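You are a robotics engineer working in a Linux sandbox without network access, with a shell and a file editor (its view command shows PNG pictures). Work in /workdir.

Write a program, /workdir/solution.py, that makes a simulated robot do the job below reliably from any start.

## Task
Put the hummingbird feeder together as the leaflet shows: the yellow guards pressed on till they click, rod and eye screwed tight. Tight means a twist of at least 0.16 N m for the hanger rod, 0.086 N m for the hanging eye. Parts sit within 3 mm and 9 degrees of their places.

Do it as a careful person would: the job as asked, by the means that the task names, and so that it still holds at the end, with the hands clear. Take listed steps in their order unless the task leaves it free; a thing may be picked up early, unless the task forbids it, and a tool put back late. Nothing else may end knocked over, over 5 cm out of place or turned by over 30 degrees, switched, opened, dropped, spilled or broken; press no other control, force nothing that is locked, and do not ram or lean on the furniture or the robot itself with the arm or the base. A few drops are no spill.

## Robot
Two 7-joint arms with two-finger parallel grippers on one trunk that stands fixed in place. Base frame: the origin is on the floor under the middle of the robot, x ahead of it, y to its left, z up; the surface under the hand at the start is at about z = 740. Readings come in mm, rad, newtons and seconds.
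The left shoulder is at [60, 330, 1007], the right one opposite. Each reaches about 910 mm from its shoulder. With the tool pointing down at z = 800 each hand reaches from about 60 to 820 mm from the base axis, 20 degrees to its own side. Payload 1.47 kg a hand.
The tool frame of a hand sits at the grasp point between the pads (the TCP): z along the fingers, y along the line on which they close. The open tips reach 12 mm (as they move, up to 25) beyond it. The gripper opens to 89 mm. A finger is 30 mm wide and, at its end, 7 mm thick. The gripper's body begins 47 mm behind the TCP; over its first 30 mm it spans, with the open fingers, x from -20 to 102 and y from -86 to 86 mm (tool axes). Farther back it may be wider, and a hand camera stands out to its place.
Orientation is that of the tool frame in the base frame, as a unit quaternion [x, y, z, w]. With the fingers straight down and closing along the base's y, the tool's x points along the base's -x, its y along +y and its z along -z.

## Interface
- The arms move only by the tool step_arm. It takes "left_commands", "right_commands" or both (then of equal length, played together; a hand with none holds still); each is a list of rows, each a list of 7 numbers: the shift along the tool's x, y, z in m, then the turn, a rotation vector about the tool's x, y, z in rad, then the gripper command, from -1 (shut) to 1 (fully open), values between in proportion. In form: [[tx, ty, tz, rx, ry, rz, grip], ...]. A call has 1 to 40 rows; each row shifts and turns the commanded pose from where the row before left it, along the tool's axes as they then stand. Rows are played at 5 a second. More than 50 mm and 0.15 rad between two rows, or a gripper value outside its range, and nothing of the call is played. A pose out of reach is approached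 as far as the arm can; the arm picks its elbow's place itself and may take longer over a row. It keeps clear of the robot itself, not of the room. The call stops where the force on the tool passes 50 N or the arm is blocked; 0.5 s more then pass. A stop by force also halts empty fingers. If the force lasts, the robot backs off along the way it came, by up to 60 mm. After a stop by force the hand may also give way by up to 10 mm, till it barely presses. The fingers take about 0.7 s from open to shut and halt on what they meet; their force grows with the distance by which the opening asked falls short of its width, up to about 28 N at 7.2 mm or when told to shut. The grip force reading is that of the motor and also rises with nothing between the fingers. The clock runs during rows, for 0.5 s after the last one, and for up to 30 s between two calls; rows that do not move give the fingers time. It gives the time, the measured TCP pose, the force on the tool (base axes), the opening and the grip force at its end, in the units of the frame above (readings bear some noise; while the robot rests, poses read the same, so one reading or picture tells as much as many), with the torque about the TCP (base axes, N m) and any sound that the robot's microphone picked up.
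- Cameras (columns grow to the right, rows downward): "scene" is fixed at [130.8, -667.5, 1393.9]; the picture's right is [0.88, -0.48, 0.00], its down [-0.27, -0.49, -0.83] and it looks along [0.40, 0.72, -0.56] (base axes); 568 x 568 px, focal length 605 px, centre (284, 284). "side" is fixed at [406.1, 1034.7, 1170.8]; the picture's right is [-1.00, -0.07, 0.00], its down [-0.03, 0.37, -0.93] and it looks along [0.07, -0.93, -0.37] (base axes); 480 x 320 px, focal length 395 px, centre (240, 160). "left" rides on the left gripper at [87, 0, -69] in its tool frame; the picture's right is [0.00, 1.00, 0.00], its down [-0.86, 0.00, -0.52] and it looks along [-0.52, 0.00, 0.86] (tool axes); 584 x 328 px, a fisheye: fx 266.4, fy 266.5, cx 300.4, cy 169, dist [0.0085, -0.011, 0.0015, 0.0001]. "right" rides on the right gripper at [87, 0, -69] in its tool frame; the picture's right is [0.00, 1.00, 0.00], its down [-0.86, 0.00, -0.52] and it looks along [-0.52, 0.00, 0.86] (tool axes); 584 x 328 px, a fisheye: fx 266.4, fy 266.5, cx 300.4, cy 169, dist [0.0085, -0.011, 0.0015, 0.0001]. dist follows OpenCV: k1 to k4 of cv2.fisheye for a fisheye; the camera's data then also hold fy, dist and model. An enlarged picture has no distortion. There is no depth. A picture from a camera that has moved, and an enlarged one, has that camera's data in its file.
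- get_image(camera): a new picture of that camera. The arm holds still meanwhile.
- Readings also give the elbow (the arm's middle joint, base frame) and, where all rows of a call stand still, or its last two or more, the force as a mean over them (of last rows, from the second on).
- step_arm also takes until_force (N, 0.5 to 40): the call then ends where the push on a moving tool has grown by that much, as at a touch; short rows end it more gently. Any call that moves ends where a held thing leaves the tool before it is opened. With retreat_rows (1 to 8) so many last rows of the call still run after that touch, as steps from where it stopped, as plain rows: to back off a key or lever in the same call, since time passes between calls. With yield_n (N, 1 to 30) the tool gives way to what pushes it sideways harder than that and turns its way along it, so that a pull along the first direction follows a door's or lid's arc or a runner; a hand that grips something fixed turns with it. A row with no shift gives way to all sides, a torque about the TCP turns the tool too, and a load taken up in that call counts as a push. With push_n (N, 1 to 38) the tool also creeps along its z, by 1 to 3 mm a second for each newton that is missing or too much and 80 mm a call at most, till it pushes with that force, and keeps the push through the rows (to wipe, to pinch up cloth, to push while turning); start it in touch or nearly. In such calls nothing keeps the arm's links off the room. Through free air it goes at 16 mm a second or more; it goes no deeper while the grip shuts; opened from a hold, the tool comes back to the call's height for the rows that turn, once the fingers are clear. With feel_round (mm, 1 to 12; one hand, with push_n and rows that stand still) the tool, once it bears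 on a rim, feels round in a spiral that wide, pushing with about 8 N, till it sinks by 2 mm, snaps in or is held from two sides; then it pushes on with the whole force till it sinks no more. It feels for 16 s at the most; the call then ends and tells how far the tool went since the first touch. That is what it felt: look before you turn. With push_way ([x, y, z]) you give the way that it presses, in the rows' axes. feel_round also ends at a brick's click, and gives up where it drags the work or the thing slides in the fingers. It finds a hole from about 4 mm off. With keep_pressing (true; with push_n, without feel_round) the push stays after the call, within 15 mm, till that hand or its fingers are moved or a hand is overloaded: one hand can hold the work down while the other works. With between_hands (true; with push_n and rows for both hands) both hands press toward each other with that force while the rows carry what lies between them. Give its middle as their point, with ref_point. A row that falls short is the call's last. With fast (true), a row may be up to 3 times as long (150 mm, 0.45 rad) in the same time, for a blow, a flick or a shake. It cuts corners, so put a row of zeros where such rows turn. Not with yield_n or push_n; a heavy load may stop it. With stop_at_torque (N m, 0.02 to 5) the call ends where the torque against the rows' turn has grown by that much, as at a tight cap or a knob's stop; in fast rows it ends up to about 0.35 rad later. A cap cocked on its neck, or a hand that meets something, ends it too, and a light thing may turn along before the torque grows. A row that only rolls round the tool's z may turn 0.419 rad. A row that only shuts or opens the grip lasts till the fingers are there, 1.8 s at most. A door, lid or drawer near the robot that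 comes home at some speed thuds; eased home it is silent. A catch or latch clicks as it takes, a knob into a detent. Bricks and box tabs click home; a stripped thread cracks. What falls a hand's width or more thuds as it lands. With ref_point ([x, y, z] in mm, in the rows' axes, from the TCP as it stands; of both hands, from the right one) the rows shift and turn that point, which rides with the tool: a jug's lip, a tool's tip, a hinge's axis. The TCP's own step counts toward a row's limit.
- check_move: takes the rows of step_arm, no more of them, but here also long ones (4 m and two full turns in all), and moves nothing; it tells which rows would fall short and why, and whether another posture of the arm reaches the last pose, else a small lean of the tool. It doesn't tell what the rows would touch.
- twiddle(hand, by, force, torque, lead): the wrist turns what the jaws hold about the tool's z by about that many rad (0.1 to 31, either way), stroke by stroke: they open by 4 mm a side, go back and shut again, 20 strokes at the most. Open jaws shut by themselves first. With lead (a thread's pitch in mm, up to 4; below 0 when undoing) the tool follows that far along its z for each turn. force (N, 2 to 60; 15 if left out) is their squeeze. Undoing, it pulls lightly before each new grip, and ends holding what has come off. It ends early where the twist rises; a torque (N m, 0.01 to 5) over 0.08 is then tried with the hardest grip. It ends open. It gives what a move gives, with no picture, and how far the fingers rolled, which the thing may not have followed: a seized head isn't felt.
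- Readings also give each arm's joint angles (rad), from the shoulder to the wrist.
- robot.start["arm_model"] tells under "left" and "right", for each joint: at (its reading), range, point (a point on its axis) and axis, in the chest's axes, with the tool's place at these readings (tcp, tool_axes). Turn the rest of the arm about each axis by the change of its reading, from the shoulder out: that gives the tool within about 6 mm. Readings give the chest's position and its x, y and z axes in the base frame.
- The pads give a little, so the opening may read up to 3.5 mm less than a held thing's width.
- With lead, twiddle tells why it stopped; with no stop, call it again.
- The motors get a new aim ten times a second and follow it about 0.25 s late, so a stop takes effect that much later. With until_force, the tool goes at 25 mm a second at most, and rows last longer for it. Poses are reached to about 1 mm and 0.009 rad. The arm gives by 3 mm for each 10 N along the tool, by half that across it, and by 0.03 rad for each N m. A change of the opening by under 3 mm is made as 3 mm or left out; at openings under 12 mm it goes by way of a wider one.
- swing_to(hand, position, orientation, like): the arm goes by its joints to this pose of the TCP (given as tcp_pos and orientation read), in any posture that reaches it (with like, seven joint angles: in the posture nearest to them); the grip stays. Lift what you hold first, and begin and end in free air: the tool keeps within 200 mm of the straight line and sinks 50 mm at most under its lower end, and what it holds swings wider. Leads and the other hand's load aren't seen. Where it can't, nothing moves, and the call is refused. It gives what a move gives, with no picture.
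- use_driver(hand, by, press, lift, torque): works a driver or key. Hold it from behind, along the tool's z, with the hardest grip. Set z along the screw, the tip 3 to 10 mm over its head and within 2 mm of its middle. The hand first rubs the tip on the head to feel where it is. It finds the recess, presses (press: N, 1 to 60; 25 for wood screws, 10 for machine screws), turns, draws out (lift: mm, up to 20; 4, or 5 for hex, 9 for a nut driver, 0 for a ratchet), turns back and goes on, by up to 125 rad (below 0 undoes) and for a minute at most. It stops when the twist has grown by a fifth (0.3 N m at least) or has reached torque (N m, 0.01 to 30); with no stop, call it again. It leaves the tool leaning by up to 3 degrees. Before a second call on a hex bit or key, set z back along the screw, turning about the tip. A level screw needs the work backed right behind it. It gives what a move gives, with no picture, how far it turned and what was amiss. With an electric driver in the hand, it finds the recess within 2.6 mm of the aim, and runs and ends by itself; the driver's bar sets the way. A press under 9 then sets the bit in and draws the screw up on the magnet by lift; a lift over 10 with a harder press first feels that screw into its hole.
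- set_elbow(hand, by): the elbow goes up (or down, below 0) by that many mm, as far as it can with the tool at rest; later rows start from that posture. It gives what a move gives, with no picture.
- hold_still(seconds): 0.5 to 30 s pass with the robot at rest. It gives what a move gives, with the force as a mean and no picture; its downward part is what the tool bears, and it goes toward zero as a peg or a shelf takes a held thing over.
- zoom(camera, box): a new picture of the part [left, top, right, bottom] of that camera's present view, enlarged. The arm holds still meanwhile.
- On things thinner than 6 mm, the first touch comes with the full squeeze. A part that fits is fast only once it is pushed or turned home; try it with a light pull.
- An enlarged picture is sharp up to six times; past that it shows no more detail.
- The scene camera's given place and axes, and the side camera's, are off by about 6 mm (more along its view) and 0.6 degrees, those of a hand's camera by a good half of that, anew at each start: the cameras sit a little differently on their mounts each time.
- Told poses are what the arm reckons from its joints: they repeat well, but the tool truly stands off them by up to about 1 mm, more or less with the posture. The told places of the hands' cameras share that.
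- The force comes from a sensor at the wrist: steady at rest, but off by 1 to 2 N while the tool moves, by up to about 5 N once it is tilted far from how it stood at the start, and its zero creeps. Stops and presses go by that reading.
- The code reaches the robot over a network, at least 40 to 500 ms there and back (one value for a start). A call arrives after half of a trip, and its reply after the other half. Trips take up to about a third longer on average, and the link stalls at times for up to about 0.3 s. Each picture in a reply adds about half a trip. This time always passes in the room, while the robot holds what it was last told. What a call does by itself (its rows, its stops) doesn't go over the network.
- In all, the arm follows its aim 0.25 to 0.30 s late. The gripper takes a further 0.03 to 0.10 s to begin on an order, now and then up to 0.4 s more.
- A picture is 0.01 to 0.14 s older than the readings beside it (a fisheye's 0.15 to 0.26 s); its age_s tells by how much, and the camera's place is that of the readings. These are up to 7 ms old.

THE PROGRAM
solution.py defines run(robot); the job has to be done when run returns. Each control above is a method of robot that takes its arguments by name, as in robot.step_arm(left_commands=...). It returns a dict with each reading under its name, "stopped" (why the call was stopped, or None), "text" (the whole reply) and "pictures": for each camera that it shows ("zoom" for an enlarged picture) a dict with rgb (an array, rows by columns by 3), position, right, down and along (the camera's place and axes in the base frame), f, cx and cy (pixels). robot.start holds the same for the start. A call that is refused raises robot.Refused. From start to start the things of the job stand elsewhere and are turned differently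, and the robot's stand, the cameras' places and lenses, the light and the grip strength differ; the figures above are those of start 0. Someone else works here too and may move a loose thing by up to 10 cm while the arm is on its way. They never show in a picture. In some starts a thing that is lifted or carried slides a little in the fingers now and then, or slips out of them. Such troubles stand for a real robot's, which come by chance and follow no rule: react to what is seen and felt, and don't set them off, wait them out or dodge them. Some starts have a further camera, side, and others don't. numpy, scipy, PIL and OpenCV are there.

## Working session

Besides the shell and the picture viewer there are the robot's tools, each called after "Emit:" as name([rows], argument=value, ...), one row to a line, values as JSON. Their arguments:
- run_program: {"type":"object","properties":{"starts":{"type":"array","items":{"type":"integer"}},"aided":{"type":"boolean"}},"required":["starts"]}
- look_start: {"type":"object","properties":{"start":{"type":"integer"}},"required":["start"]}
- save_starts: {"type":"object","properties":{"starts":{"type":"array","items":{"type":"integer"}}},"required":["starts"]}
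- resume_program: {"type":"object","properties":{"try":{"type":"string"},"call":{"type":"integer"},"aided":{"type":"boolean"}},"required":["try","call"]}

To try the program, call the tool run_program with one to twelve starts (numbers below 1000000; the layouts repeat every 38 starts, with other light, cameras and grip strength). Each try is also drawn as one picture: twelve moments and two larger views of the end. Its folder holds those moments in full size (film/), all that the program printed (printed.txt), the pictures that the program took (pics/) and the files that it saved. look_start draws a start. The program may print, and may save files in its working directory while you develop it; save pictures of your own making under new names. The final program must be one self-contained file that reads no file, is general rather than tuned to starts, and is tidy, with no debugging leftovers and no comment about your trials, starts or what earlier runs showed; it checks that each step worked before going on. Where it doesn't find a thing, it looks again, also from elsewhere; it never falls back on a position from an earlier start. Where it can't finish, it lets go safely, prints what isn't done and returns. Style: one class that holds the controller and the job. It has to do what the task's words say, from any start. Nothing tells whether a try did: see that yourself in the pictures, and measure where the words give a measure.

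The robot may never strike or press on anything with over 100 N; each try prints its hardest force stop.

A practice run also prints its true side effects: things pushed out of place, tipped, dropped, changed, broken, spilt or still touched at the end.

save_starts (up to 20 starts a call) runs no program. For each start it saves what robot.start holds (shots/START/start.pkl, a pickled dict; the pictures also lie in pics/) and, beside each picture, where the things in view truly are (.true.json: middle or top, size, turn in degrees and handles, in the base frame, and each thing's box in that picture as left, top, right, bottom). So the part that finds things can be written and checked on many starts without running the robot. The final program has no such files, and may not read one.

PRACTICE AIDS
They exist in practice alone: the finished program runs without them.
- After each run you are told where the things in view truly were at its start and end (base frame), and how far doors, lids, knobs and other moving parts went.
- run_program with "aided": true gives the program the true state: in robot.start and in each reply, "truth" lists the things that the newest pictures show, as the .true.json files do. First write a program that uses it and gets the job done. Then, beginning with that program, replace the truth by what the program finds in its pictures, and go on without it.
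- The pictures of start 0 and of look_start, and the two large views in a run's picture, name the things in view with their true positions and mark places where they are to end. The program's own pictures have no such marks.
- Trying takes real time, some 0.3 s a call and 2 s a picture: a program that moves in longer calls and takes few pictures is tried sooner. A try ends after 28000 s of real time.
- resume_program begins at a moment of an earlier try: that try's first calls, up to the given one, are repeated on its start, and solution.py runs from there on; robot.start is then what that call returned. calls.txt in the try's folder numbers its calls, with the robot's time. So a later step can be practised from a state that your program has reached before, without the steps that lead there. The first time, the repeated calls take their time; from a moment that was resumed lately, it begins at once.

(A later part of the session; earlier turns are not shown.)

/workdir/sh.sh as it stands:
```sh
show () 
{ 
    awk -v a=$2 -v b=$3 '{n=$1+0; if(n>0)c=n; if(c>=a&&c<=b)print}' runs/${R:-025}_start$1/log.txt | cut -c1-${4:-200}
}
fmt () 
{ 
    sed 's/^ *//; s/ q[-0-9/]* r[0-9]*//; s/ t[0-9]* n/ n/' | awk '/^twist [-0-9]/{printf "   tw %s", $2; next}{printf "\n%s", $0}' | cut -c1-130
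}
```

Emit:
run_program(starts=[122,124,125,127,128,129,130,131,132,133,135,136], aided=true)

```text
start 122: the program ran to its end; ended at 1338 s after 822 calls; force stops 0; side effects: none; picture: runs/025_start122/film.png
truly, at the start (base frame, mm): feeder basin middle [605.0, 30.0, 780.0], turned -90.0 degrees; feeder cover middle [595.0, 251.0, 758.0], turned 101.0 degrees; port flower middle [475.0, -15.0, 751.0], turned 170.0 degrees; feeder perch middle [370.0, 156.0, 753.0], turned -51.0 degrees; port flower middle [525.0, -239.0, 751.0], turned -1.0 degrees; feeder perch middle [544.0, 429.0, 753.0], turned -98.0 degrees; port flower middle [704.0, -362.0, 751.0], turned 114.0 degrees; feeder perch middle [425.0, 332.0, 753.0], turned -163.0 degrees; port flower middle [480.0, -321.0, 751.0], turned 19.0 degrees; feeder perch middle [565.0, -110.0, 753.0], turned -138.0 degrees; ant moat middle [714.0, -177.0, 758.0], turned 143.0 degrees; bee guard middle [415.0, -61.0, 753.0], turned 21.0 degrees; bee guard middle [396.0, 93.0, 753.0], turned 97.0 degrees; bee guard middle [759.0, -96.0, 753.0], turned 9.0 degrees; bee guard middle [665.0, -310.0, 753.0], turned 34.0 degrees; hanger rod middle [480.0, -260.0, 810.0], turned 0.0 degrees
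truly, at the end (base frame, mm): feeder basin middle [530.0, 36.0, 780.0], turned -111.0 degrees; feeder cover middle [530.0, 36.0, 794.0], turned 28.0 degrees; port flower middle [509.0, 78.0, 791.0], turned 118.0 degrees; feeder perch middle [610.0, 79.0, 794.0], turned 28.0 degrees; port flower middle [572.0, 59.0, 791.0], turned -3.0 degrees; feeder perch middle [573.0, -44.0, 794.0], turned -63.0 degrees; port flower middle [489.0, 15.0, 791.0], turned 58.0 degrees; feeder perch middle [488.0, 117.0, 794.0], turned 117.0 degrees; port flower middle [552.0, -4.0, 791.0], turned 58.0 degrees; feeder perch middle [450.0, -6.0, 794.0], turned -152.0 degrees; ant moat middle [530.0, 36.0, 909.0], turned 110.0 degrees; bee guard middle [489.0, 14.0, 804.0], turned -12.0 degrees; bee guard middle [508.0, 78.0, 804.0], turned 95.0 degrees; bee guard middle [552.0, -5.0, 804.0], turned -177.0 degrees; bee guard middle [572.0, 59.0, 804.0], turned 62.0 degrees; hanger rod middle [530.0, 36.0, 866.0], turned 106.0 degrees
[818] The feeder is put together.

start 124: the program ran to its end; ended at 1361 s after 867 calls; force stops 0; side effects: none; picture: runs/025_start124/film.png
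truly, at the start (base frame, mm): feeder basin middle [605.0, -20.0, 780.0], turned -90.0 degrees; feeder cover middle [674.0, 214.0, 758.0], turned -178.0 degrees; port flower middle [646.0, -441.0, 751.0], turned -117.0 degrees; feeder perch middle [362.0, 99.0, 753.0], turned 179.0 degrees; port flower middle [570.0, -272.0, 751.0], turned -84.0 degrees; feeder perch middle [370.0, 261.0, 753.0], turned -61.0 degrees; port flower middle [407.0, -279.0, 751.0], turned 179.0 degrees; feeder perch middle [417.0, 183.0, 753.0], turned -1.0 degrees; port flower middle [480.0, -263.0, 751.0], turned -84.0 degrees; feeder perch middle [436.0, 28.0, 753.0], turned -161.0 degrees; ant moat middle [475.0, -413.0, 758.0], turned 81.0 degrees; bee guard middle [739.0, -153.0, 753.0], turned 100.0 degrees; bee guard middle [722.0, -324.0, 753.0], turned -56.0 degrees; bee guard middle [434.0, -50.0, 753.0], turned 115.0 degrees; bee guard middle [375.0, -235.0, 753.0], turned -132.0 degrees; hanger rod middle [480.0, -310.0, 810.0], turned 0.0 degrees
truly, at the end (base frame, mm): feeder basin middle [561.0, 6.0, 780.0], turned 135.0 degrees; feeder cover middle [560.0, 7.0, 794.0], turned -8.0 degrees; port flower middle [567.0, 53.0, 791.0], turned 172.0 degrees; feeder perch middle [650.0, -6.0, 794.0], turned -8.0 degrees; port flower middle [553.0, -39.0, 791.0], turned 172.0 degrees; feeder perch middle [573.0, 97.0, 794.0], turned 82.0 degrees; port flower middle [514.0, 14.0, 791.0], turned -9.0 degrees; feeder perch middle [547.0, -83.0, 794.0], turned -98.0 degrees; port flower middle [606.0, 0.0, 791.0], turned 176.0 degrees; feeder perch middle [470.0, 21.0, 794.0], turned 170.0 degrees; ant moat middle [561.0, 6.0, 909.0], turned 94.0 degrees; bee guard middle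 [514.0, 14.0, 804.0], turned -149.0 degrees; bee guard middle [607.0, 0.0, 804.0], turned 57.0 degrees; bee guard middle [567.0, 53.0, 804.0], turned -13.0 degrees; bee guard middle [553.0, -40.0, 804.0], turned 99.0 degrees; hanger rod middle [561.0, 6.0, 866.0], turned -19.0 degrees
[501] Setback: the feeder is not where it was.
[655] Setback: the fingers did not close on the moat.
[863] The feeder is put together.

start 125: the program ran to its end; ended at 1078 s after 706 calls; force stops 0; side effects: fd eye is still touched; picture: runs/025_start125/film.png
truly, at the start (base frame, mm): feeder basin middle [760.0, -75.0, 780.0], turned 77.0 degrees; feeder cover middle [676.0, 298.0, 758.0], turned 4.0 degrees; port flower middle [699.0, -226.0, 751.0], turned 80.0 degrees; feeder perch middle [525.0, 316.0, 753.0], turned 123.0 degrees; port flower middle [647.0, -464.0, 751.0], turned -119.0 degrees; feeder perch middle [604.0, -60.0, 753.0], turned -57.0 degrees; port flower middle [523.0, -163.0, 751.0], turned 111.0 degrees; feeder perch middle [462.0, -44.0, 753.0], turned -177.0 degrees; port flower middle [848.0, -229.0, 751.0], turned -139.0 degrees; feeder perch middle [506.0, 244.0, 753.0], turned 9.0 degrees; ant moat middle [736.0, -358.0, 758.0], turned -71.0 degrees; bee guard middle [540.0, -18.0, 753.0], turned -107.0 degrees; bee guard middle [457.0, -208.0, 753.0], turned 34.0 degrees; bee guard middle [732.0, -500.0, 753.0], turned -176.0 degrees; bee guard middle [542.0, -331.0, 753.0], turned 78.0 degrees; hanger rod middle [580.0, -360.0, 810.0], turned 0.0 degrees
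truly, at the end (base frame, mm): feeder basin middle [537.0, -31.0, 780.0], turned 128.0 degrees; feeder cover middle [537.0, -31.0, 794.0], turned -56.0 degrees; port flower middle [575.0, -5.0, 791.0], turned 124.0 degrees; feeder perch middle [485.0, 44.0, 794.0], turned 124.0 degrees; port flower middle [498.0, -58.0, 791.0], turned -56.0 degrees; feeder perch middle [588.0, -107.0, 794.0], turned -55.0 degrees; port flower middle [510.0, 8.0, 791.0], turned 4.0 degrees; feeder perch middle [461.0, -82.0, 794.0], turned -146.0 degrees; port flower middle [563.0, -69.0, 791.0], turned -116.0 degrees; feeder perch middle [612.0, 20.0, 794.0], turned 34.0 degrees; ant moat middle [538.0, -31.0, 909.0], turned -36.0 degrees; bee guard middle [563.0, -70.0, 804.0], turned 174.0 degrees; bee guard middle [498.0, -58.0, 804.0], turned 38.0 degrees; bee guard middle [510.0, 8.0, 804.0], turned 159.0 degrees; bee guard middle [575.0, -4.0, 804.0], turned -6.0 degrees; hanger rod middle [537.0, -31.0, 867.0], turned 124.0 degrees
[679] Setback: it found no way there; nothing moved.
[683] Setback: it found no way there; nothing moved.
[687] Setback: it found no way there; nothing moved.
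[691] Setback: it found no way there; nothing moved.
[694] Setback: it found no way there; nothing moved.
[697] Setback: it found no way there; nothing moved.
[700] Setback: it found no way there; nothing moved.
[703] Setback: it found no way there; nothing moved.
[703] Not done: the eye, the last check.
[706] The hands could not be cleared: it found no way there; nothing moved.

start 127: the program ran to its end; ended at 1489 s after 934 calls; force stops 0; side effects: none; picture: runs/025_start127/film.png
truly, at the start (base frame, mm): feeder basin middle [705.0, -70.0, 780.0], turned -90.0 degrees; feeder cover middle [738.0, 254.0, 758.0], turned 175.0 degrees; port flower middle [825.0, -217.0, 751.0], turned 47.0 degrees; feeder perch middle [739.0, 65.0, 753.0], turned -108.0 degrees; port flower middle [518.0, -133.0, 751.0], turned -138.0 degrees; feeder perch middle [573.0, 357.0, 753.0], turned -170.0 degrees; port flower middle [757.0, -262.0, 751.0], turned -75.0 degrees; feeder perch middle [591.0, 145.0, 753.0], turned -10.0 degrees; port flower middle [620.0, -473.0, 751.0], turned 89.0 degrees; feeder perch middle [465.0, 50.0, 753.0], turned 13.0 degrees; ant moat middle [540.0, -54.0, 758.0], turned -164.0 degrees; bee guard middle [554.0, 42.0, 753.0], turned 178.0 degrees; bee guard middle [483.0, -38.0, 753.0], turned -5.0 degrees; bee guard middle [590.0, 6.0, 753.0], turned 118.0 degrees; bee guard middle [720.0, -484.0, 753.0], turned -158.0 degrees; hanger rod middle [580.0, -360.0, 810.0], turned 0.0 degrees
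truly, at the end (base frame, mm): feeder basin middle [545.0, -3.0, 780.0], turned -85.0 degrees; feeder cover middle [545.0, -3.0, 794.0], turned 122.0 degrees; port flower middle [584.0, 21.0, 791.0], turned 62.0 degrees; feeder perch middle [622.0, 45.0, 794.0], turned 31.0 degrees; port flower middle [520.0, 36.0, 791.0], turned 122.0 degrees; feeder perch middle [593.0, -80.0, 794.0], turned -58.0 degrees; port flower middle [570.0, -43.0, 791.0], turned -117.0 degrees; feeder perch middle [468.0, -52.0, 794.0], turned -148.0 degrees; port flower middle [505.0, -28.0, 791.0], turned 122.0 degrees; feeder perch middle [497.0, 74.0, 794.0], turned 121.0 degrees; ant moat middle [545.0, -3.0, 909.0], turned -173.0 degrees; bee guard middle [520.0, 36.0, 804.0], turned 159.0 degrees; bee guard middle [505.0, -28.0, 804.0], turned -28.0 degrees; bee guard middle [570.0, -43.0, 804.0], turned 77.0 degrees; bee guard middle [584.0, 22.0, 804.0], turned -94.0 degrees; hanger rod middle [545.0, -3.0, 866.0], turned 112.0 degrees
[929] The feeder is put together.

start 128: the program ran to its end; ended at 898 s after 551 calls; force stops 0; side effects: none; picture: runs/025_start128/film.png
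truly, at the start (base frame, mm): feeder basin middle [660.0, -53.0, 780.0], turned 28.0 degrees; feeder cover middle [639.0, 220.0, 758.0], turned 134.0 degrees; port flower middle [425.0, -439.0, 751.0], turned -96.0 degrees; feeder perch middle [367.0, 164.0, 753.0], turned 16.0 degrees; port flower middle [745.0, -248.0, 751.0], turned -21.0 degrees; feeder perch middle [363.0, 244.0, 753.0], turned -63.0 degrees; port flower middle [516.0, -432.0, 751.0], turned 34.0 degrees; feeder perch middle [456.0, 46.0, 753.0], turned 90.0 degrees; port flower middle [722.0, -365.0, 751.0], turned 14.0 degrees; feeder perch middle [544.0, -237.0, 753.0], turned -26.0 degrees; ant moat middle [456.0, -124.0, 758.0], turned 67.0 degrees; bee guard middle [365.0, -43.0, 753.0], turned 142.0 degrees; bee guard middle [611.0, -439.0, 753.0], turned 60.0 degrees; bee guard middle [608.0, -478.0, 753.0], turned -113.0 degrees; bee guard middle [582.0, -292.0, 753.0], turned -33.0 degrees; hanger rod middle [480.0, -360.0, 810.0], turned 0.0 degrees
truly, at the end (base frame, mm): feeder basin middle [542.0, 0.0, 780.0], turned 32.0 degrees; feeder cover middle [543.0, 0.0, 794.0], turned 45.0 degrees; port flower middle [442.0, -239.0, 764.0], turned -76.0 degrees; feeder perch middle [367.0, 164.0, 753.0], turned 16.0 degrees; port flower middle [577.0, 33.0, 791.0], turned 15.0 degrees; feeder perch middle [363.0, 244.0, 753.0], turned -63.0 degrees; port flower middle [510.0, -33.0, 791.0], turned 135.0 degrees; feeder perch middle [473.0, 182.0, 753.0], turned -155.0 degrees; port flower middle [576.0, -34.0, 791.0], turned 75.0 degrees; feeder perch middle [544.0, -237.0, 753.0], turned -26.0 degrees; ant moat middle [456.0, -124.0, 758.0], turned 67.0 degrees; bee guard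 middle [365.0, -43.0, 753.0], turned 142.0 degrees; bee guard middle [611.0, -439.0, 753.0], turned 60.0 degrees; bee guard middle [608.0, -478.0, 753.0], turned -113.0 degrees; bee guard middle [582.0, -292.0, 753.0], turned -33.0 degrees; hanger rod middle [480.0, -360.0, 810.0], turned 0.0 degrees
[163] Setback: the cover slipped out of the fingers.
[210] Setback: it found no way there; nothing moved.
[214] Setback: it found no way there; nothing moved.
[218] Setback: it found no way there; nothing moved.
[222] Setback: it found no way there; nothing moved.
[226] Setback: it found no way there; nothing moved.
[228] Setback: the flower slipped out of the fingers.
[265] Setback: the flower is not where it was set down.
[337] Setback: the fingers did not close on the flower.
[376] Setback: the flower is not where it was.
[401] Setback: the flower is not where it was.
[425] Setback: the flower is not where it was.
[452] Setback: the flower is not where it was.
[475] Setback: the flower is not where it was.
[500] Setback: the flower is not where it was.
[525] Setback: the flower is not where it was.
[548] Setback: the flower is not where it was.
[548] Not done: flower 4, guard 1, guard 2, guard 3, guard 4, perch 1, perch 2, perch 3, perch 4, the rod, the moat, the eye, the last check.

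start 129: the program ran to its end; ended at 1534 s after 812 calls; force stops 0; side effects: none; picture: runs/025_start129/film.png
truly, at the start (base frame, mm): feeder basin middle [570.0, 3.0, 780.0], turned 178.0 degrees; feeder cover middle [652.0, 248.0, 758.0], turned 89.0 degrees; port flower middle [750.0, -271.0, 751.0], turned 145.0 degrees; feeder perch middle [413.0, 430.0, 753.0], turned 137.0 degrees; port flower middle [523.0, -318.0, 751.0], turned 137.0 degrees; feeder perch middle [509.0, 439.0, 753.0], turned 61.0 degrees; port flower middle [645.0, -291.0, 751.0], turned -175.0 degrees; feeder perch middle [710.0, 88.0, 753.0], turned -149.0 degrees; port flower middle [699.0, -157.0, 751.0], turned 51.0 degrees; feeder perch middle [425.0, 9.0, 753.0], turned -18.0 degrees; ant moat middle [392.0, -160.0, 758.0], turned 125.0 degrees; bee guard middle [399.0, 104.0, 753.0], turned 128.0 degrees; bee guard middle [472.0, -120.0, 753.0], turned -81.0 degrees; bee guard middle [718.0, 4.0, 753.0], turned -178.0 degrees; bee guard middle [621.0, -343.0, 753.0], turned 54.0 degrees; hanger rod middle [480.0, -260.0, 810.0], turned 0.0 degrees
truly, at the end (base frame, mm): feeder basin middle [577.0, 2.0, 780.0], turned 162.0 degrees; feeder cover middle [577.0, 1.0, 794.0], turned 28.0 degrees; port flower middle [618.0, 24.0, 791.0], turned -62.0 degrees; feeder perch middle [497.0, -42.0, 794.0], turned -152.0 degrees; port flower middle [536.0, -21.0, 791.0], turned -121.0 degrees; feeder perch middle [619.0, -79.0, 794.0], turned -62.0 degrees; port flower middle [599.0, -39.0, 791.0], turned 118.0 degrees; feeder perch middle [656.0, 45.0, 794.0], turned 28.0 degrees; port flower middle [554.0, 42.0, 791.0], turned 58.0 degrees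; feeder perch middle [534.0, 82.0, 794.0], turned 118.0 degrees; ant moat middle [577.0, 1.0, 909.0], turned 126.0 degrees; bee guard middle [554.0, 43.0, 804.0], turned 127.0 degrees; bee guard middle [535.0, -21.0, 804.0], turned -83.0 degrees; bee guard middle [618.0, 24.0, 804.0], turned -149.0 degrees; bee guard middle [599.0, -40.0, 804.0], turned 21.0 degrees; hanger rod middle [577.0, 2.0, 866.0], turned 101.0 degrees
[808] The feeder is put together.

start 130: the program ran to its end; ended at 1449 s after 847 calls; force stops 0; side effects: none; picture: runs/025_start130/film.png
truly, at the start (base frame, mm): feeder basin middle [598.0, -38.0, 780.0], turned -90.0 degrees; feeder cover middle [703.0, 189.0, 758.0], turned 107.0 degrees; port flower middle [595.0, -171.0, 751.0], turned -121.0 degrees; feeder perch middle [542.0, 411.0, 753.0], turned 45.0 degrees; port flower middle [721.0, -247.0, 751.0], turned 48.0 degrees; feeder perch middle [401.0, 189.0, 753.0], turned 60.0 degrees; port flower middle [682.0, -352.0, 751.0], turned -24.0 degrees; feeder perch middle [473.0, 148.0, 753.0], turned -21.0 degrees; port flower middle [785.0, -203.0, 751.0], turned -103.0 degrees; feeder perch middle [464.0, -113.0, 753.0], turned 178.0 degrees; ant moat middle [690.0, -167.0, 758.0], turned -37.0 degrees; bee guard middle [418.0, -144.0, 753.0], turned 128.0 degrees; bee guard middle [793.0, -28.0, 753.0], turned -137.0 degrees; bee guard middle [509.0, -367.0, 753.0], turned 60.0 degrees; bee guard middle [437.0, -58.0, 753.0], turned -40.0 degrees; hanger rod middle [525.0, -286.0, 810.0], turned 0.0 degrees
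truly, at the end (base frame, mm): feeder basin middle [562.0, 27.0, 780.0], turned -123.0 degrees; feeder cover middle [562.0, 27.0, 794.0], turned 14.0 degrees; port flower middle [550.0, 73.0, 791.0], turned 162.0 degrees; feeder perch middle [585.0, -61.0, 794.0], turned -75.0 degrees; port flower middle [574.0, -18.0, 791.0], turned -15.0 degrees; feeder perch middle [540.0, 116.0, 794.0], turned 104.0 degrees; port flower middle [517.0, 16.0, 791.0], turned -17.0 degrees; feeder perch middle [651.0, 49.0, 794.0], turned 13.0 degrees; port flower middle [607.0, 39.0, 791.0], turned 45.0 degrees; feeder perch middle [474.0, 5.0, 794.0], turned -166.0 degrees; ant moat middle [562.0, 27.0, 909.0], turned -32.0 degrees; bee guard middle [551.0, 73.0, 804.0], turned 22.0 degrees; bee guard middle [517.0, 16.0, 804.0], turned -154.0 degrees; bee guard middle [608.0, 39.0, 804.0], turned 104.0 degrees; bee guard middle [574.0, -18.0, 804.0], turned -118.0 degrees; hanger rod middle [562.0, 27.0, 866.0], turned 94.0 degrees
[842] The feeder is put together.

start 131: the program ran to its end; ended at 1262 s after 801 calls; force stops 0; side effects: none; picture: runs/025_start131/film.png
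truly, at the start (base frame, mm): feeder basin middle [606.0, -79.0, 780.0], turned -90.0 degrees; feeder cover middle [620.0, 181.0, 758.0], turned 53.0 degrees; port flower middle [562.0, -322.0, 751.0], turned 148.0 degrees; feeder perch middle [366.0, 153.0, 753.0], turned -14.0 degrees; port flower middle [575.0, -224.0, 751.0], turned -167.0 degrees; feeder perch middle [437.0, 261.0, 753.0], turned -34.0 degrees; port flower middle [660.0, -443.0, 751.0], turned -125.0 degrees; feeder perch middle [455.0, 349.0, 753.0], turned -77.0 degrees; port flower middle [435.0, -429.0, 751.0], turned -153.0 degrees; feeder perch middle [376.0, -144.0, 753.0], turned 12.0 degrees; ant moat middle [446.0, -29.0, 758.0], turned -118.0 degrees; bee guard middle [580.0, -448.0, 753.0], turned 123.0 degrees; bee guard middle [724.0, -321.0, 753.0], turned 7.0 degrees; bee guard middle [503.0, -418.0, 753.0], turned -86.0 degrees; bee guard middle [402.0, -220.0, 753.0], turned -4.0 degrees; hanger rod middle [482.0, -369.0, 810.0], turned 0.0 degrees
truly, at the end (base frame, mm): feeder basin middle [550.0, -12.0, 780.0], turned -171.0 degrees; feeder cover middle [550.0, -11.0, 794.0], turned -40.0 degrees; port flower middle [586.0, -41.0, 791.0], turned 109.0 degrees; feeder perch middle [620.0, -69.0, 794.0], turned -39.0 degrees; port flower middle [580.0, 25.0, 791.0], turned 110.0 degrees; feeder perch middle [480.0, 47.0, 794.0], turned 140.0 degrees; port flower middle [514.0, 19.0, 791.0], turned -129.0 degrees; feeder perch middle [608.0, 59.0, 794.0], turned 50.0 degrees; port flower middle [520.0, -47.0, 791.0], turned 109.0 degrees; feeder perch middle [492.0, -81.0, 794.0], turned -130.0 degrees; ant moat middle [550.0, -12.0, 909.0], turned -100.0 degrees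; bee guard middle [586.0, -41.0, 804.0], turned 173.0 degrees; bee guard middle [520.0, -48.0, 804.0], turned 177.0 degrees; bee guard middle [580.0, 25.0, 804.0], turned -156.0 degrees; bee guard middle [513.0, 19.0, 804.0], turned -74.0 degrees; hanger rod middle [550.0, -12.0, 866.0], turned 39.0 degrees
[126] Setback: the fingers did not close on the basin.
[797] The feeder is put together.

start 132: the program ran to its end; ended at 1584 s after 838 calls; force stops 0; side effects: fd eye is still touched; picture: runs/025_start132/film.png
truly, at the start (base frame, mm): feeder basin middle [555.0, -20.0, 780.0], turned -90.0 degrees; feeder cover middle [575.0, 221.0, 758.0], turned -152.0 degrees; port flower middle [533.0, -397.0, 751.0], turned 33.0 degrees; feeder perch middle [478.0, 406.0, 753.0], turned 39.0 degrees; port flower middle [659.0, -376.0, 751.0], turned 30.0 degrees; feeder perch middle [365.0, 395.0, 753.0], turned 134.0 degrees; port flower middle [599.0, -349.0, 751.0], turned 71.0 degrees; feeder perch middle [422.0, -10.0, 753.0], turned 31.0 degrees; port flower middle [689.0, -243.0, 751.0], turned 116.0 degrees; feeder perch middle [682.0, -67.0, 753.0], turned 140.0 degrees; ant moat middle [378.0, -94.0, 758.0], turned -116.0 degrees; bee guard middle [403.0, -200.0, 753.0], turned 165.0 degrees; bee guard middle [498.0, -197.0, 753.0], turned 177.0 degrees; bee guard middle [443.0, -354.0, 753.0], turned 138.0 degrees; bee guard middle [352.0, -229.0, 753.0], turned -116.0 degrees; hanger rod middle [430.0, -310.0, 810.0], turned 0.0 degrees
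truly, at the end (base frame, mm): feeder basin middle [560.0, 0.0, 780.0], turned 135.0 degrees; feeder cover middle [559.0, 1.0, 794.0], turned 129.0 degrees; port flower middle [530.0, 37.0, 791.0], turned -21.0 degrees; feeder perch middle [502.0, 71.0, 794.0], turned 129.0 degrees; port flower middle [523.0, -29.0, 791.0], turned -21.0 degrees; feeder perch middle [630.0, 58.0, 794.0], turned 39.0 degrees; port flower middle [589.0, -36.0, 791.0], turned 39.0 degrees; feeder perch middle [617.0, -70.0, 794.0], turned -51.0 degrees; port flower middle [596.0, 30.0, 791.0], turned -141.0 degrees; feeder perch middle [489.0, -57.0, 794.0], turned -141.0 degrees; ant moat middle [559.0, 0.0, 909.0], turned -106.0 degrees; bee guard middle [523.0, -29.0, 804.0], turned 29.0 degrees; bee guard middle [529.0, 37.0, 804.0], turned 96.0 degrees; bee guard middle [596.0, 30.0, 804.0], turned 58.0 degrees; bee guard middle [589.0, -36.0, 804.0], turned 164.0 degrees; hanger rod middle [560.0, 0.0, 867.0], turned 39.0 degrees
[124] Setback: the perch slipped out of the fingers.
[733] Setback: it found no way there; nothing moved.
[738] Setback: the eye is not where it was set down.
[768] Setback: it found no way there; nothing moved.
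[773] Setback: the eye is not where it was set down.
[802] Setback: it found no way there; nothing moved.
[805] Setback: it found no way there; nothing moved.
[807] Setback: the eye slipped out of the fingers.
[835] Setback: it found no way there; nothing moved.
[835] Not done: the eye, the last check.
[838] The hands could not be cleared: it found no way there; nothing moved.

start 133: the program ran to its end; ended at 1239 s after 825 calls; force stops 0; side effects: none; picture: runs/025_start133/film.png
truly, at the start (base frame, mm): feeder basin middle [650.0, -85.0, 780.0], turned -91.0 degrees; feeder cover middle [699.0, 220.0, 758.0], turned 166.0 degrees; port flower middle [465.0, -51.0, 751.0], turned -166.0 degrees; feeder perch middle [538.0, 321.0, 753.0], turned -131.0 degrees; port flower middle [519.0, -155.0, 751.0], turned -78.0 degrees; feeder perch middle [440.0, 92.0, 753.0], turned -8.0 degrees; port flower middle [700.0, -203.0, 751.0], turned -77.0 degrees; feeder perch middle [422.0, -142.0, 753.0], turned 78.0 degrees; port flower middle [494.0, -467.0, 751.0], turned -138.0 degrees; feeder perch middle [427.0, 201.0, 753.0], turned -71.0 degrees; ant moat middle [579.0, -475.0, 758.0], turned -19.0 degrees; bee guard middle [587.0, -343.0, 753.0], turned 70.0 degrees; bee guard middle [770.0, -496.0, 753.0], turned -169.0 degrees; bee guard middle [768.0, -128.0, 753.0], turned 61.0 degrees; bee guard middle [429.0, -321.0, 753.0], turned 47.0 degrees; hanger rod middle [522.0, -374.0, 810.0], turned -1.0 degrees
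truly, at the end (base frame, mm): feeder basin middle [576.0, 0.0, 780.0], turned -108.0 degrees; feeder cover middle [575.0, 1.0, 794.0], turned 102.0 degrees; port flower middle [566.0, 47.0, 791.0], turned 102.0 degrees; feeder perch middle [486.0, -18.0, 794.0], turned -168.0 degrees; port flower middle [621.0, 11.0, 791.0], turned -79.0 degrees; feeder perch middle [664.0, 20.0, 794.0], turned 12.0 degrees; port flower middle [585.0, -44.0, 791.0], turned -138.0 degrees; feeder perch middle [593.0, -88.0, 794.0], turned -79.0 degrees; port flower middle [530.0, -9.0, 791.0], turned -77.0 degrees; feeder perch middle [557.0, 90.0, 794.0], turned 102.0 degrees; ant moat middle [576.0, 0.0, 909.0], turned 13.0 degrees; bee guard middle [621.0, 11.0, 804.0], turned 82.0 degrees; bee guard middle [566.0, 47.0, 804.0], turned 173.0 degrees; bee guard middle [529.0, -8.0, 804.0], turned 43.0 degrees; bee guard middle [585.0, -45.0, 804.0], turned -32.0 degrees; hanger rod middle [576.0, 0.0, 866.0], turned 90.0 degrees
[821] The feeder is put together.

start 135: the program ran to its end; ended at 1373 s after 898 calls; force stops 0; side effects: none; picture: runs/025_start135/film.png
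truly, at the start (base frame, mm): feeder basin middle [605.0, -20.0, 780.0], turned -90.0 degrees; feeder cover middle [659.0, 256.0, 758.0], turned -19.0 degrees; port flower middle [731.0, 15.0, 751.0], turned -116.0 degrees; feeder perch middle [403.0, 266.0, 753.0], turned -114.0 degrees; port flower middle [401.0, -14.0, 751.0], turned 81.0 degrees; feeder perch middle [367.0, 352.0, 753.0], turned -16.0 degrees; port flower middle [483.0, -380.0, 751.0], turned 105.0 degrees; feeder perch middle [486.0, 214.0, 753.0], turned 130.0 degrees; port flower middle [728.0, -221.0, 751.0], turned 164.0 degrees; feeder perch middle [591.0, -143.0, 753.0], turned -72.0 degrees; ant moat middle [538.0, -238.0, 758.0], turned -134.0 degrees; bee guard middle [740.0, -390.0, 753.0], turned 178.0 degrees; bee guard middle [379.0, -157.0, 753.0], turned 31.0 degrees; bee guard middle [751.0, -117.0, 753.0], turned -63.0 degrees; bee guard middle [704.0, -385.0, 753.0], turned -135.0 degrees; hanger rod middle [480.0, -310.0, 810.0], turned 0.0 degrees
truly, at the end (base frame, mm): feeder basin middle [556.0, 14.0, 780.0], turned -95.0 degrees; feeder cover middle [555.0, 14.0, 794.0], turned -55.0 degrees; port flower middle [528.0, 52.0, 791.0], turned -115.0 degrees; feeder perch middle [629.0, 67.0, 794.0], turned 37.0 degrees; port flower middle [593.0, 41.0, 791.0], turned 125.0 degrees; feeder perch middle [608.0, -60.0, 794.0], turned -55.0 degrees; port flower middle [517.0, -13.0, 791.0], turned -174.0 degrees; feeder perch middle [502.0, 88.0, 794.0], turned 126.0 degrees; port flower middle [582.0, -24.0, 791.0], turned 65.0 degrees; feeder perch middle [481.0, -39.0, 794.0], turned -144.0 degrees; ant moat middle [556.0, 14.0, 909.0], turned -127.0 degrees;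 bee guard middle [528.0, 52.0, 804.0], turned -146.0 degrees; bee guard middle [582.0, -24.0, 804.0], turned -24.0 degrees; bee guard middle [517.0, -13.0, 804.0], turned -101.0 degrees; bee guard middle [593.0, 41.0, 804.0], turned -100.0 degrees; hanger rod middle [556.0, 14.0, 866.0], turned 113.0 degrees
[894] The feeder is put together.

start 136: the program ran to its end; ended at 1327 s after 921 calls; force stops 0; side effects: none; picture: runs/025_start136/film.png
truly, at the start (base frame, mm): feeder basin middle [616.0, 123.0, 780.0], turned 50.0 degrees; feeder cover middle [611.0, 369.0, 758.0], turned 10.0 degrees; port flower middle [431.0, -13.0, 751.0], turned 94.0 degrees; feeder perch middle [403.0, 462.0, 753.0], turned -22.0 degrees; port flower middle [743.0, -52.0, 751.0], turned 46.0 degrees; feeder perch middle [376.0, 353.0, 753.0], turned 24.0 degrees; port flower middle [539.0, -316.0, 751.0], turned -31.0 degrees; feeder perch middle [457.0, 326.0, 753.0], turned -167.0 degrees; port flower middle [754.0, -216.0, 751.0], turned 104.0 degrees; feeder perch middle [415.0, 89.0, 753.0], turned -166.0 degrees; ant moat middle [653.0, -135.0, 758.0], turned -25.0 degrees; bee guard middle [716.0, -302.0, 753.0], turned -128.0 degrees; bee guard middle [474.0, -307.0, 753.0], turned 142.0 degrees; bee guard middle [491.0, -61.0, 753.0], turned -35.0 degrees; bee guard middle [514.0, -185.0, 753.0], turned -18.0 degrees; hanger rod middle [475.0, -205.0, 810.0], turned 0.0 degrees
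truly, at the end (base frame, mm): feeder basin middle [574.0, 2.0, 780.0], turned -27.0 degrees; feeder cover middle [574.0, 2.0, 794.0], turned -23.0 degrees; port flower middle [592.0, 46.0, 791.0], turned 7.0 degrees; feeder perch middle [539.0, -81.0, 794.0], turned -113.0 degrees; port flower middle [555.0, -40.0, 791.0], turned -53.0 degrees; feeder perch middle [490.0, 37.0, 794.0], turned 158.0 degrees; port flower middle [530.0, 21.0, 791.0], turned -52.0 degrees; feeder perch middle [658.0, -32.0, 794.0], turned -23.0 degrees; port flower middle [617.0, -15.0, 791.0], turned -53.0 degrees; feeder perch middle [609.0, 86.0, 794.0], turned 67.0 degrees; ant moat middle [573.0, 2.0, 909.0], turned 10.0 degrees; bee guard middle [617.0, -16.0, 804.0], turned 149.0 degrees; bee guard middle [592.0, 46.0, 804.0], turned 25.0 degrees; bee guard middle [530.0, 21.0, 804.0], turned -108.0 degrees; bee guard middle [555.0, -41.0, 804.0], turned -162.0 degrees; hanger rod middle [574.0, 2.0, 866.0], turned 28.0 degrees
[148] Setback: the cover slipped out of the fingers.
[436] Setback: the fingers did not close on the perch.
[917] The feeder is put together.
```

```bash
cd /workdir; sed -i 's/R:-022/R:-025/' sh.sh; . ./sh.sh; f() { sed 's/^ *//; s/ r[0-9]* F \[.*\] Mz [-0-9.]*//; s/, approached as far as the arm can//' | cut -c1-${1:-200}; }; show 125 662 684 420 | f; echo ------; show 128 196 212 420 | f; echo -----; show 132 720 740 420 | f
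```

```text
662 R t994 n1  [538.5 -30.9 180. ] e [0.3 0.  0.9] y36 q45/-15/-7 w 62.2 
663 R t996 n6  [538.1 -31.2 248.3] e [-0.1 -0.3 -0.8] y36 q44/-14/-7 w 62.2 
> check_seat right moat@[538. -31. 152.]
664 fit feeder [538.24 -31.39  -0.  ] d [ 0.43 -0.1  -0.  ] yaw 36.0 (-0.0) lean 0.0 share 0.61 moat [538.0, -31.0] y-36.0 t0 z[151. 175.] | basin [537.0, -31.0] y128.0 t0 z[ 0. 68.] | cover [537.0, -
665 fit moat [538.23 -31.44 151.7 ] d [-0.01 -0.04 -0.  ] yaw 36.0 (-0.0) lean 0.0 share 0.65 moat [538.0, -31.0] y-36.0 t0 z[151. 175.] | basin [537.0, -31.0] y128.0 t0 z[ 0. 68.] | cover [537.0, -31
==== step 23 screw_on ('eye',) call 665 cpu 73 real 2877
> shift eye@[554. 116.  10.]
> pick plan(left eye cost 15.6 yaw -45 pitch 54 h1 -> [618. 148.  30.] yaw -18 pitch -18)
666 R t999 n11  [ 380.  -440.3  249.1] e [ 0.  -0.3 -0.9] y0 q20/-32/-3 w 62.2 
667 L t1001 n1  [378.9 439.  249.7] e [-1.1 -1.  -0.3] y0 q13/-27/-6 w 32.9 
668 L t1004 n15  [536.4 132.   96.2] e [-1.   0.4 -2.2] y-45 q125/-106/-70 w 32.9 
669 L t1006 n3  [536.5 132.1  96.2] e [-0.9  0.5 -2.2] y-45 q125/-106/-70 w 32.9 
670 L t1007 n4  [537.7 131.8  98.4] e [ 0.3  0.2 -0. ] y-45 q125/-105/-70 w 32.9 
> scan left
672 fit eye [550.3  112.25  10.5 ] d [-3.22 -3.25  0.  ] yaw -131.4 (+3.6) lean 89.9 share 0.52 
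673 L t1009 n5  [532.7 127.1  53.3] e [-0.5 -0.2 -0.4] y-41 q133/-114/-71 w 32.9 
674 L t1011 n6 {'until_force': 5.0} [533.6 127.1  28.6] e [ 0.4 -0.2  0.2] y-41 q134/-117/-72 w 32.9 
675 L t1012 n1  [533.6 127.2  28.5] e [ 0.4 -0.1  0.1] y-41 q134/-117/-72 w 21.5 
676 L t1014 n4  [533.7 127.1  48.1] e [ 0.5 -0.2 -0.3] y-41 q133/-114/-71 w 21.5 
> set_down left . inf
677 L t1018 n15  [618.5 147.6  45.2] e [ 0.6 -0.5 -0.3] y-18 q174/-140/16 w 21.5 
678 L t1020 n11  [382.3 440.5 250. ] e [ 2.3  0.5 -0. ] y0 q115/-142/-39 w 21.5 
679 REFUSED swing_to it found no way there; nothing moved
PRINT Setback: it found no way there; nothing moved. 
> recover
> let_go
680 R t1022 n1  [ 379.7 -440.4  249. ] e [-0.3 -0.4 -1. ] y0 q21/-33/-2 w 74.0 
> set_down left .
681 L t1025 n13  [534.7 126.6  42.7] e [ 1.2 -0.5 -0.8] y-42 q165/-147/-176 w 21.5 
682 L t1028 n13  [381.2 441.2 250. ] e [ 1.2  1.2 -0. ] y0 q117/-144/-38 w 21.5 
683 REFUSED swing_to it found no way there; nothing moved
PRINT Setback: it found no way there; nothing moved. 
> recover
> let_go
684 R t1029 n1  [ 379.7 -440.4  248.9] e [-0.3 -0.4 -1.1] y0 q21/-33/-2 w 85.8 
> set_down left .
------
196 L t318 n1  [543.2  -0.3  68.6] e [0.3 0.1 0. ] y-60 q50/-18/-34 w 40.5 
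197 L t320 n6  [543.1   0.3 138.1] e [ 0.2  0.7 -0.5] y-60 q50/-19/-32 w 40.5 
> check_seat left cover@[543.  -0.  36.]
198 fit feeder [542.87  -0.18   0.  ] d [ 0.28 -0.01  0.  ] yaw 45.1 (+0.1) lean 0.0 share 0.85 cover [543.0, 0.0] y45.0 t0 z[36. 60.] | basin [542.0, 0.0] y32.0 t0 z[ 0. 68.]
==== step 9 add ('flower', 1) call 198 cpu 44 real 639
> shift flower@[ 424. -442.    9.]
> pick plan(right flower cost 15.5 yaw 55 pitch 54 h0 -> [ 463. -265.   32.] yaw 9 pitch -30)
199 L t324 n12  [379.  440.8 249.1] e [-1.   0.8 -0.9] y0 q25/-37/0 w 40.5 
200 R t326 n1  [ 379.7 -439.2  250. ] e [-0.3  0.8 -0. ] y0 q27/-37/1 w 46.4 
201 R t330 n17  [ 416.1 -451.5   98. ] e [-0.7  0.1  0. ] y55 q47/-99/-79 w 46.4 
> scan right
203 fit flower [ 424.31 -438.77    9.4 ] d [ 0.74  3.11 -0.  ] yaw -5.8 (-1.1) lean 180.0 share 0.92 flower [425.0, -439.0] y-96.0 t0 z[ 0. 10.]
204 R t332 n5  [ 417.3 -448.3   41.1] e [-0.1  0.1 -0.2] y54 q52/-110/-82 w 46.4 
205 R t334 n3 {'until_force': 5.0} [ 417.  -448.    27.8] e [-0.4  0.4 -0.2] y54 q53/-112/-83 w 46.4 
206 R t335 n1  [ 417.1 -448.1   27.8] e [-0.3  0.3 -0.2] y54 q53/-112/-83 w 34.8 
207 R t337 n3  [ 416.9 -448.1   47.6] e [-0.5  0.3 -0.4] y54 q51/-109/-82 w 34.8 
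> set_down right . inf
208 R t342 n24  [ 462.7 -265.2   46.6] e [ 0.1 -0.  -0.8] y9 q143/-127/23 w 34.8 
209 R t345 n10  [ 379.8 -438.9  250.7] e [-0.2  1.1  0.7] y0 q116/-143/-38 w 34.8 
210 REFUSED swing_to it found no way there; nothing moved
PRINT Setback: it found no way there; nothing moved. 
> recover
> let_go
211 L t346 n1  [379.7 440.3 249.2] e [-0.3  0.3 -0.8] y0 q25/-37/0 w 52.4 
> set_down right .
212 R t350 n14  [ 416.9 -448.2   43.2] e [-0.5  0.1  0.4] y54 q107/-151/-151 w 34.8 
-----
720 R t1304 n6  [557.9   1.8 248.1] e [-0.4  0.7 -0.4] y40 q66/-46/-19 w 61.4 
> check_seat right moat@[558.   2. 152.]
721 fit feeder [557.76   1.74  -0.  ] d [ 0.09 -0.36 -0.  ] yaw 39.7 (-0.0) lean 0.0 share 0.58 cover [559.0, 1.0] y129.0 t0 z[36. 60.] | moat [559.0, 0.0] y-106.0 t0 z[151. 175.] | basin [560.0, 0.0]
722 fit moat [557.79   1.69 151.7 ] d [ 0.03 -0.04 -0.  ] yaw 9.7 (-0.0) lean 0.0 share 0.62 cover [559.0, 1.0] y129.0 t0 z[36. 60.] | moat [559.0, 0.0] y-106.0 t0 z[151. 175.] | basin [560.0, 0.0] y1
==== step 23 screw_on ('eye',) call 722 cpu 89 real 3950
> shift eye@[ 337. -308.   11.]
> pick plan(right eye cost 16.3 yaw -32 pitch -30 h1 -> [ 376. -136.   30.] yaw 32 pitch 42)
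723 R t1307 n1  [557.9   1.8 248. ] e [-0.4  0.7 -0.5] y40 q66/-46/-19 w 32.6 
724 R t1311 n16  [ 353.4 -317.6  100. ] e [ 0.6  0.8 -0.8] y-32 q61/-68/19 w 32.6 
> scan right
726 fit eye [ 331.83 -311.27   10.61] d [-4.82 -3.    0.06] yaw 55.6 (-2.4) lean 89.9 share 0.58 
727 R t1314 n5  [ 347.7 -321.2   55.1] e [ 0.2  0.8 -1. ] y-34 q61/-68/6 w 32.6 
728 R t1316 n6 {'until_force': 5.0} [ 348.4 -321.2   30.5] e [ 0.9  0.8 -0.4] y-34 q55/-62/1 w 32.6 
729 R t1318 n1  [ 348.2 -321.    30.6] e [ 0.7  1.  -0.3] y-34 q55/-62/1 w 21.8 
730 R t1320 n4  [ 347.9 -321.6   49.7] e [ 0.4  0.4 -1.2] y-34 q59/-66/5 w 21.8 
> set_down right . inf
731 R t1324 n17  [ 377.  -135.6   44.7] e [ 0.6  0.3 -0.2] y32 q160/-125/-28 w 21.8 
732 R t1328 n10  [ 381.  -439.8  249. ] e [ 1.   0.2 -1. ] y0 q54/-90/137 w 21.8 
733 REFUSED swing_to it found no way there; nothing moved
PRINT Setback: it found no way there; nothing moved. 
> recover
> let_go
> set_down right .
734 R t1331 n9  [ 347.9 -321.3   44.8] e [ 0.4  0.7 -0.8] y-34 q34/-60/157 w 21.8 
735 R t1333 n7 {'until_force': 4.0} [ 347.9 -321.7   29.5] e [ 0.4  0.3 10.9] y-34 q33/-58/156 w 21.8 stopped in row 6 (right hand): the force on the tool changed by as much as was asked
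736 R t1334 n1  [ 347.9 -321.6   29.5] e [0.4 0.4 0. ] y-34 q33/-58/156 w 32.3 
737 R t1337 n7  [ 348.1 -321.3  126.1] e [ 0.6  0.7 -0.2] y-34 q40/-68/162 w 32.3 
738 identify ['eye'] True -> eye [ 360.36 -328.72   10.6 ] yaw -121 lean 90 q 0.06 
PRINT Setback: the eye is not where it was set down. 
> recover
> let_go
739 R t1339 n1  [ 348.1 -321.3  126. ] e [ 0.6  0.7 -0.3] y-34 q40/-68/162 w 44.5 
740 R t1341 n4  [ 348.  -321.7  166.3] e [0.5 0.3 0. ] y-34 q43/-72/164 w 44.5 
> look_at_feeder left 110
```

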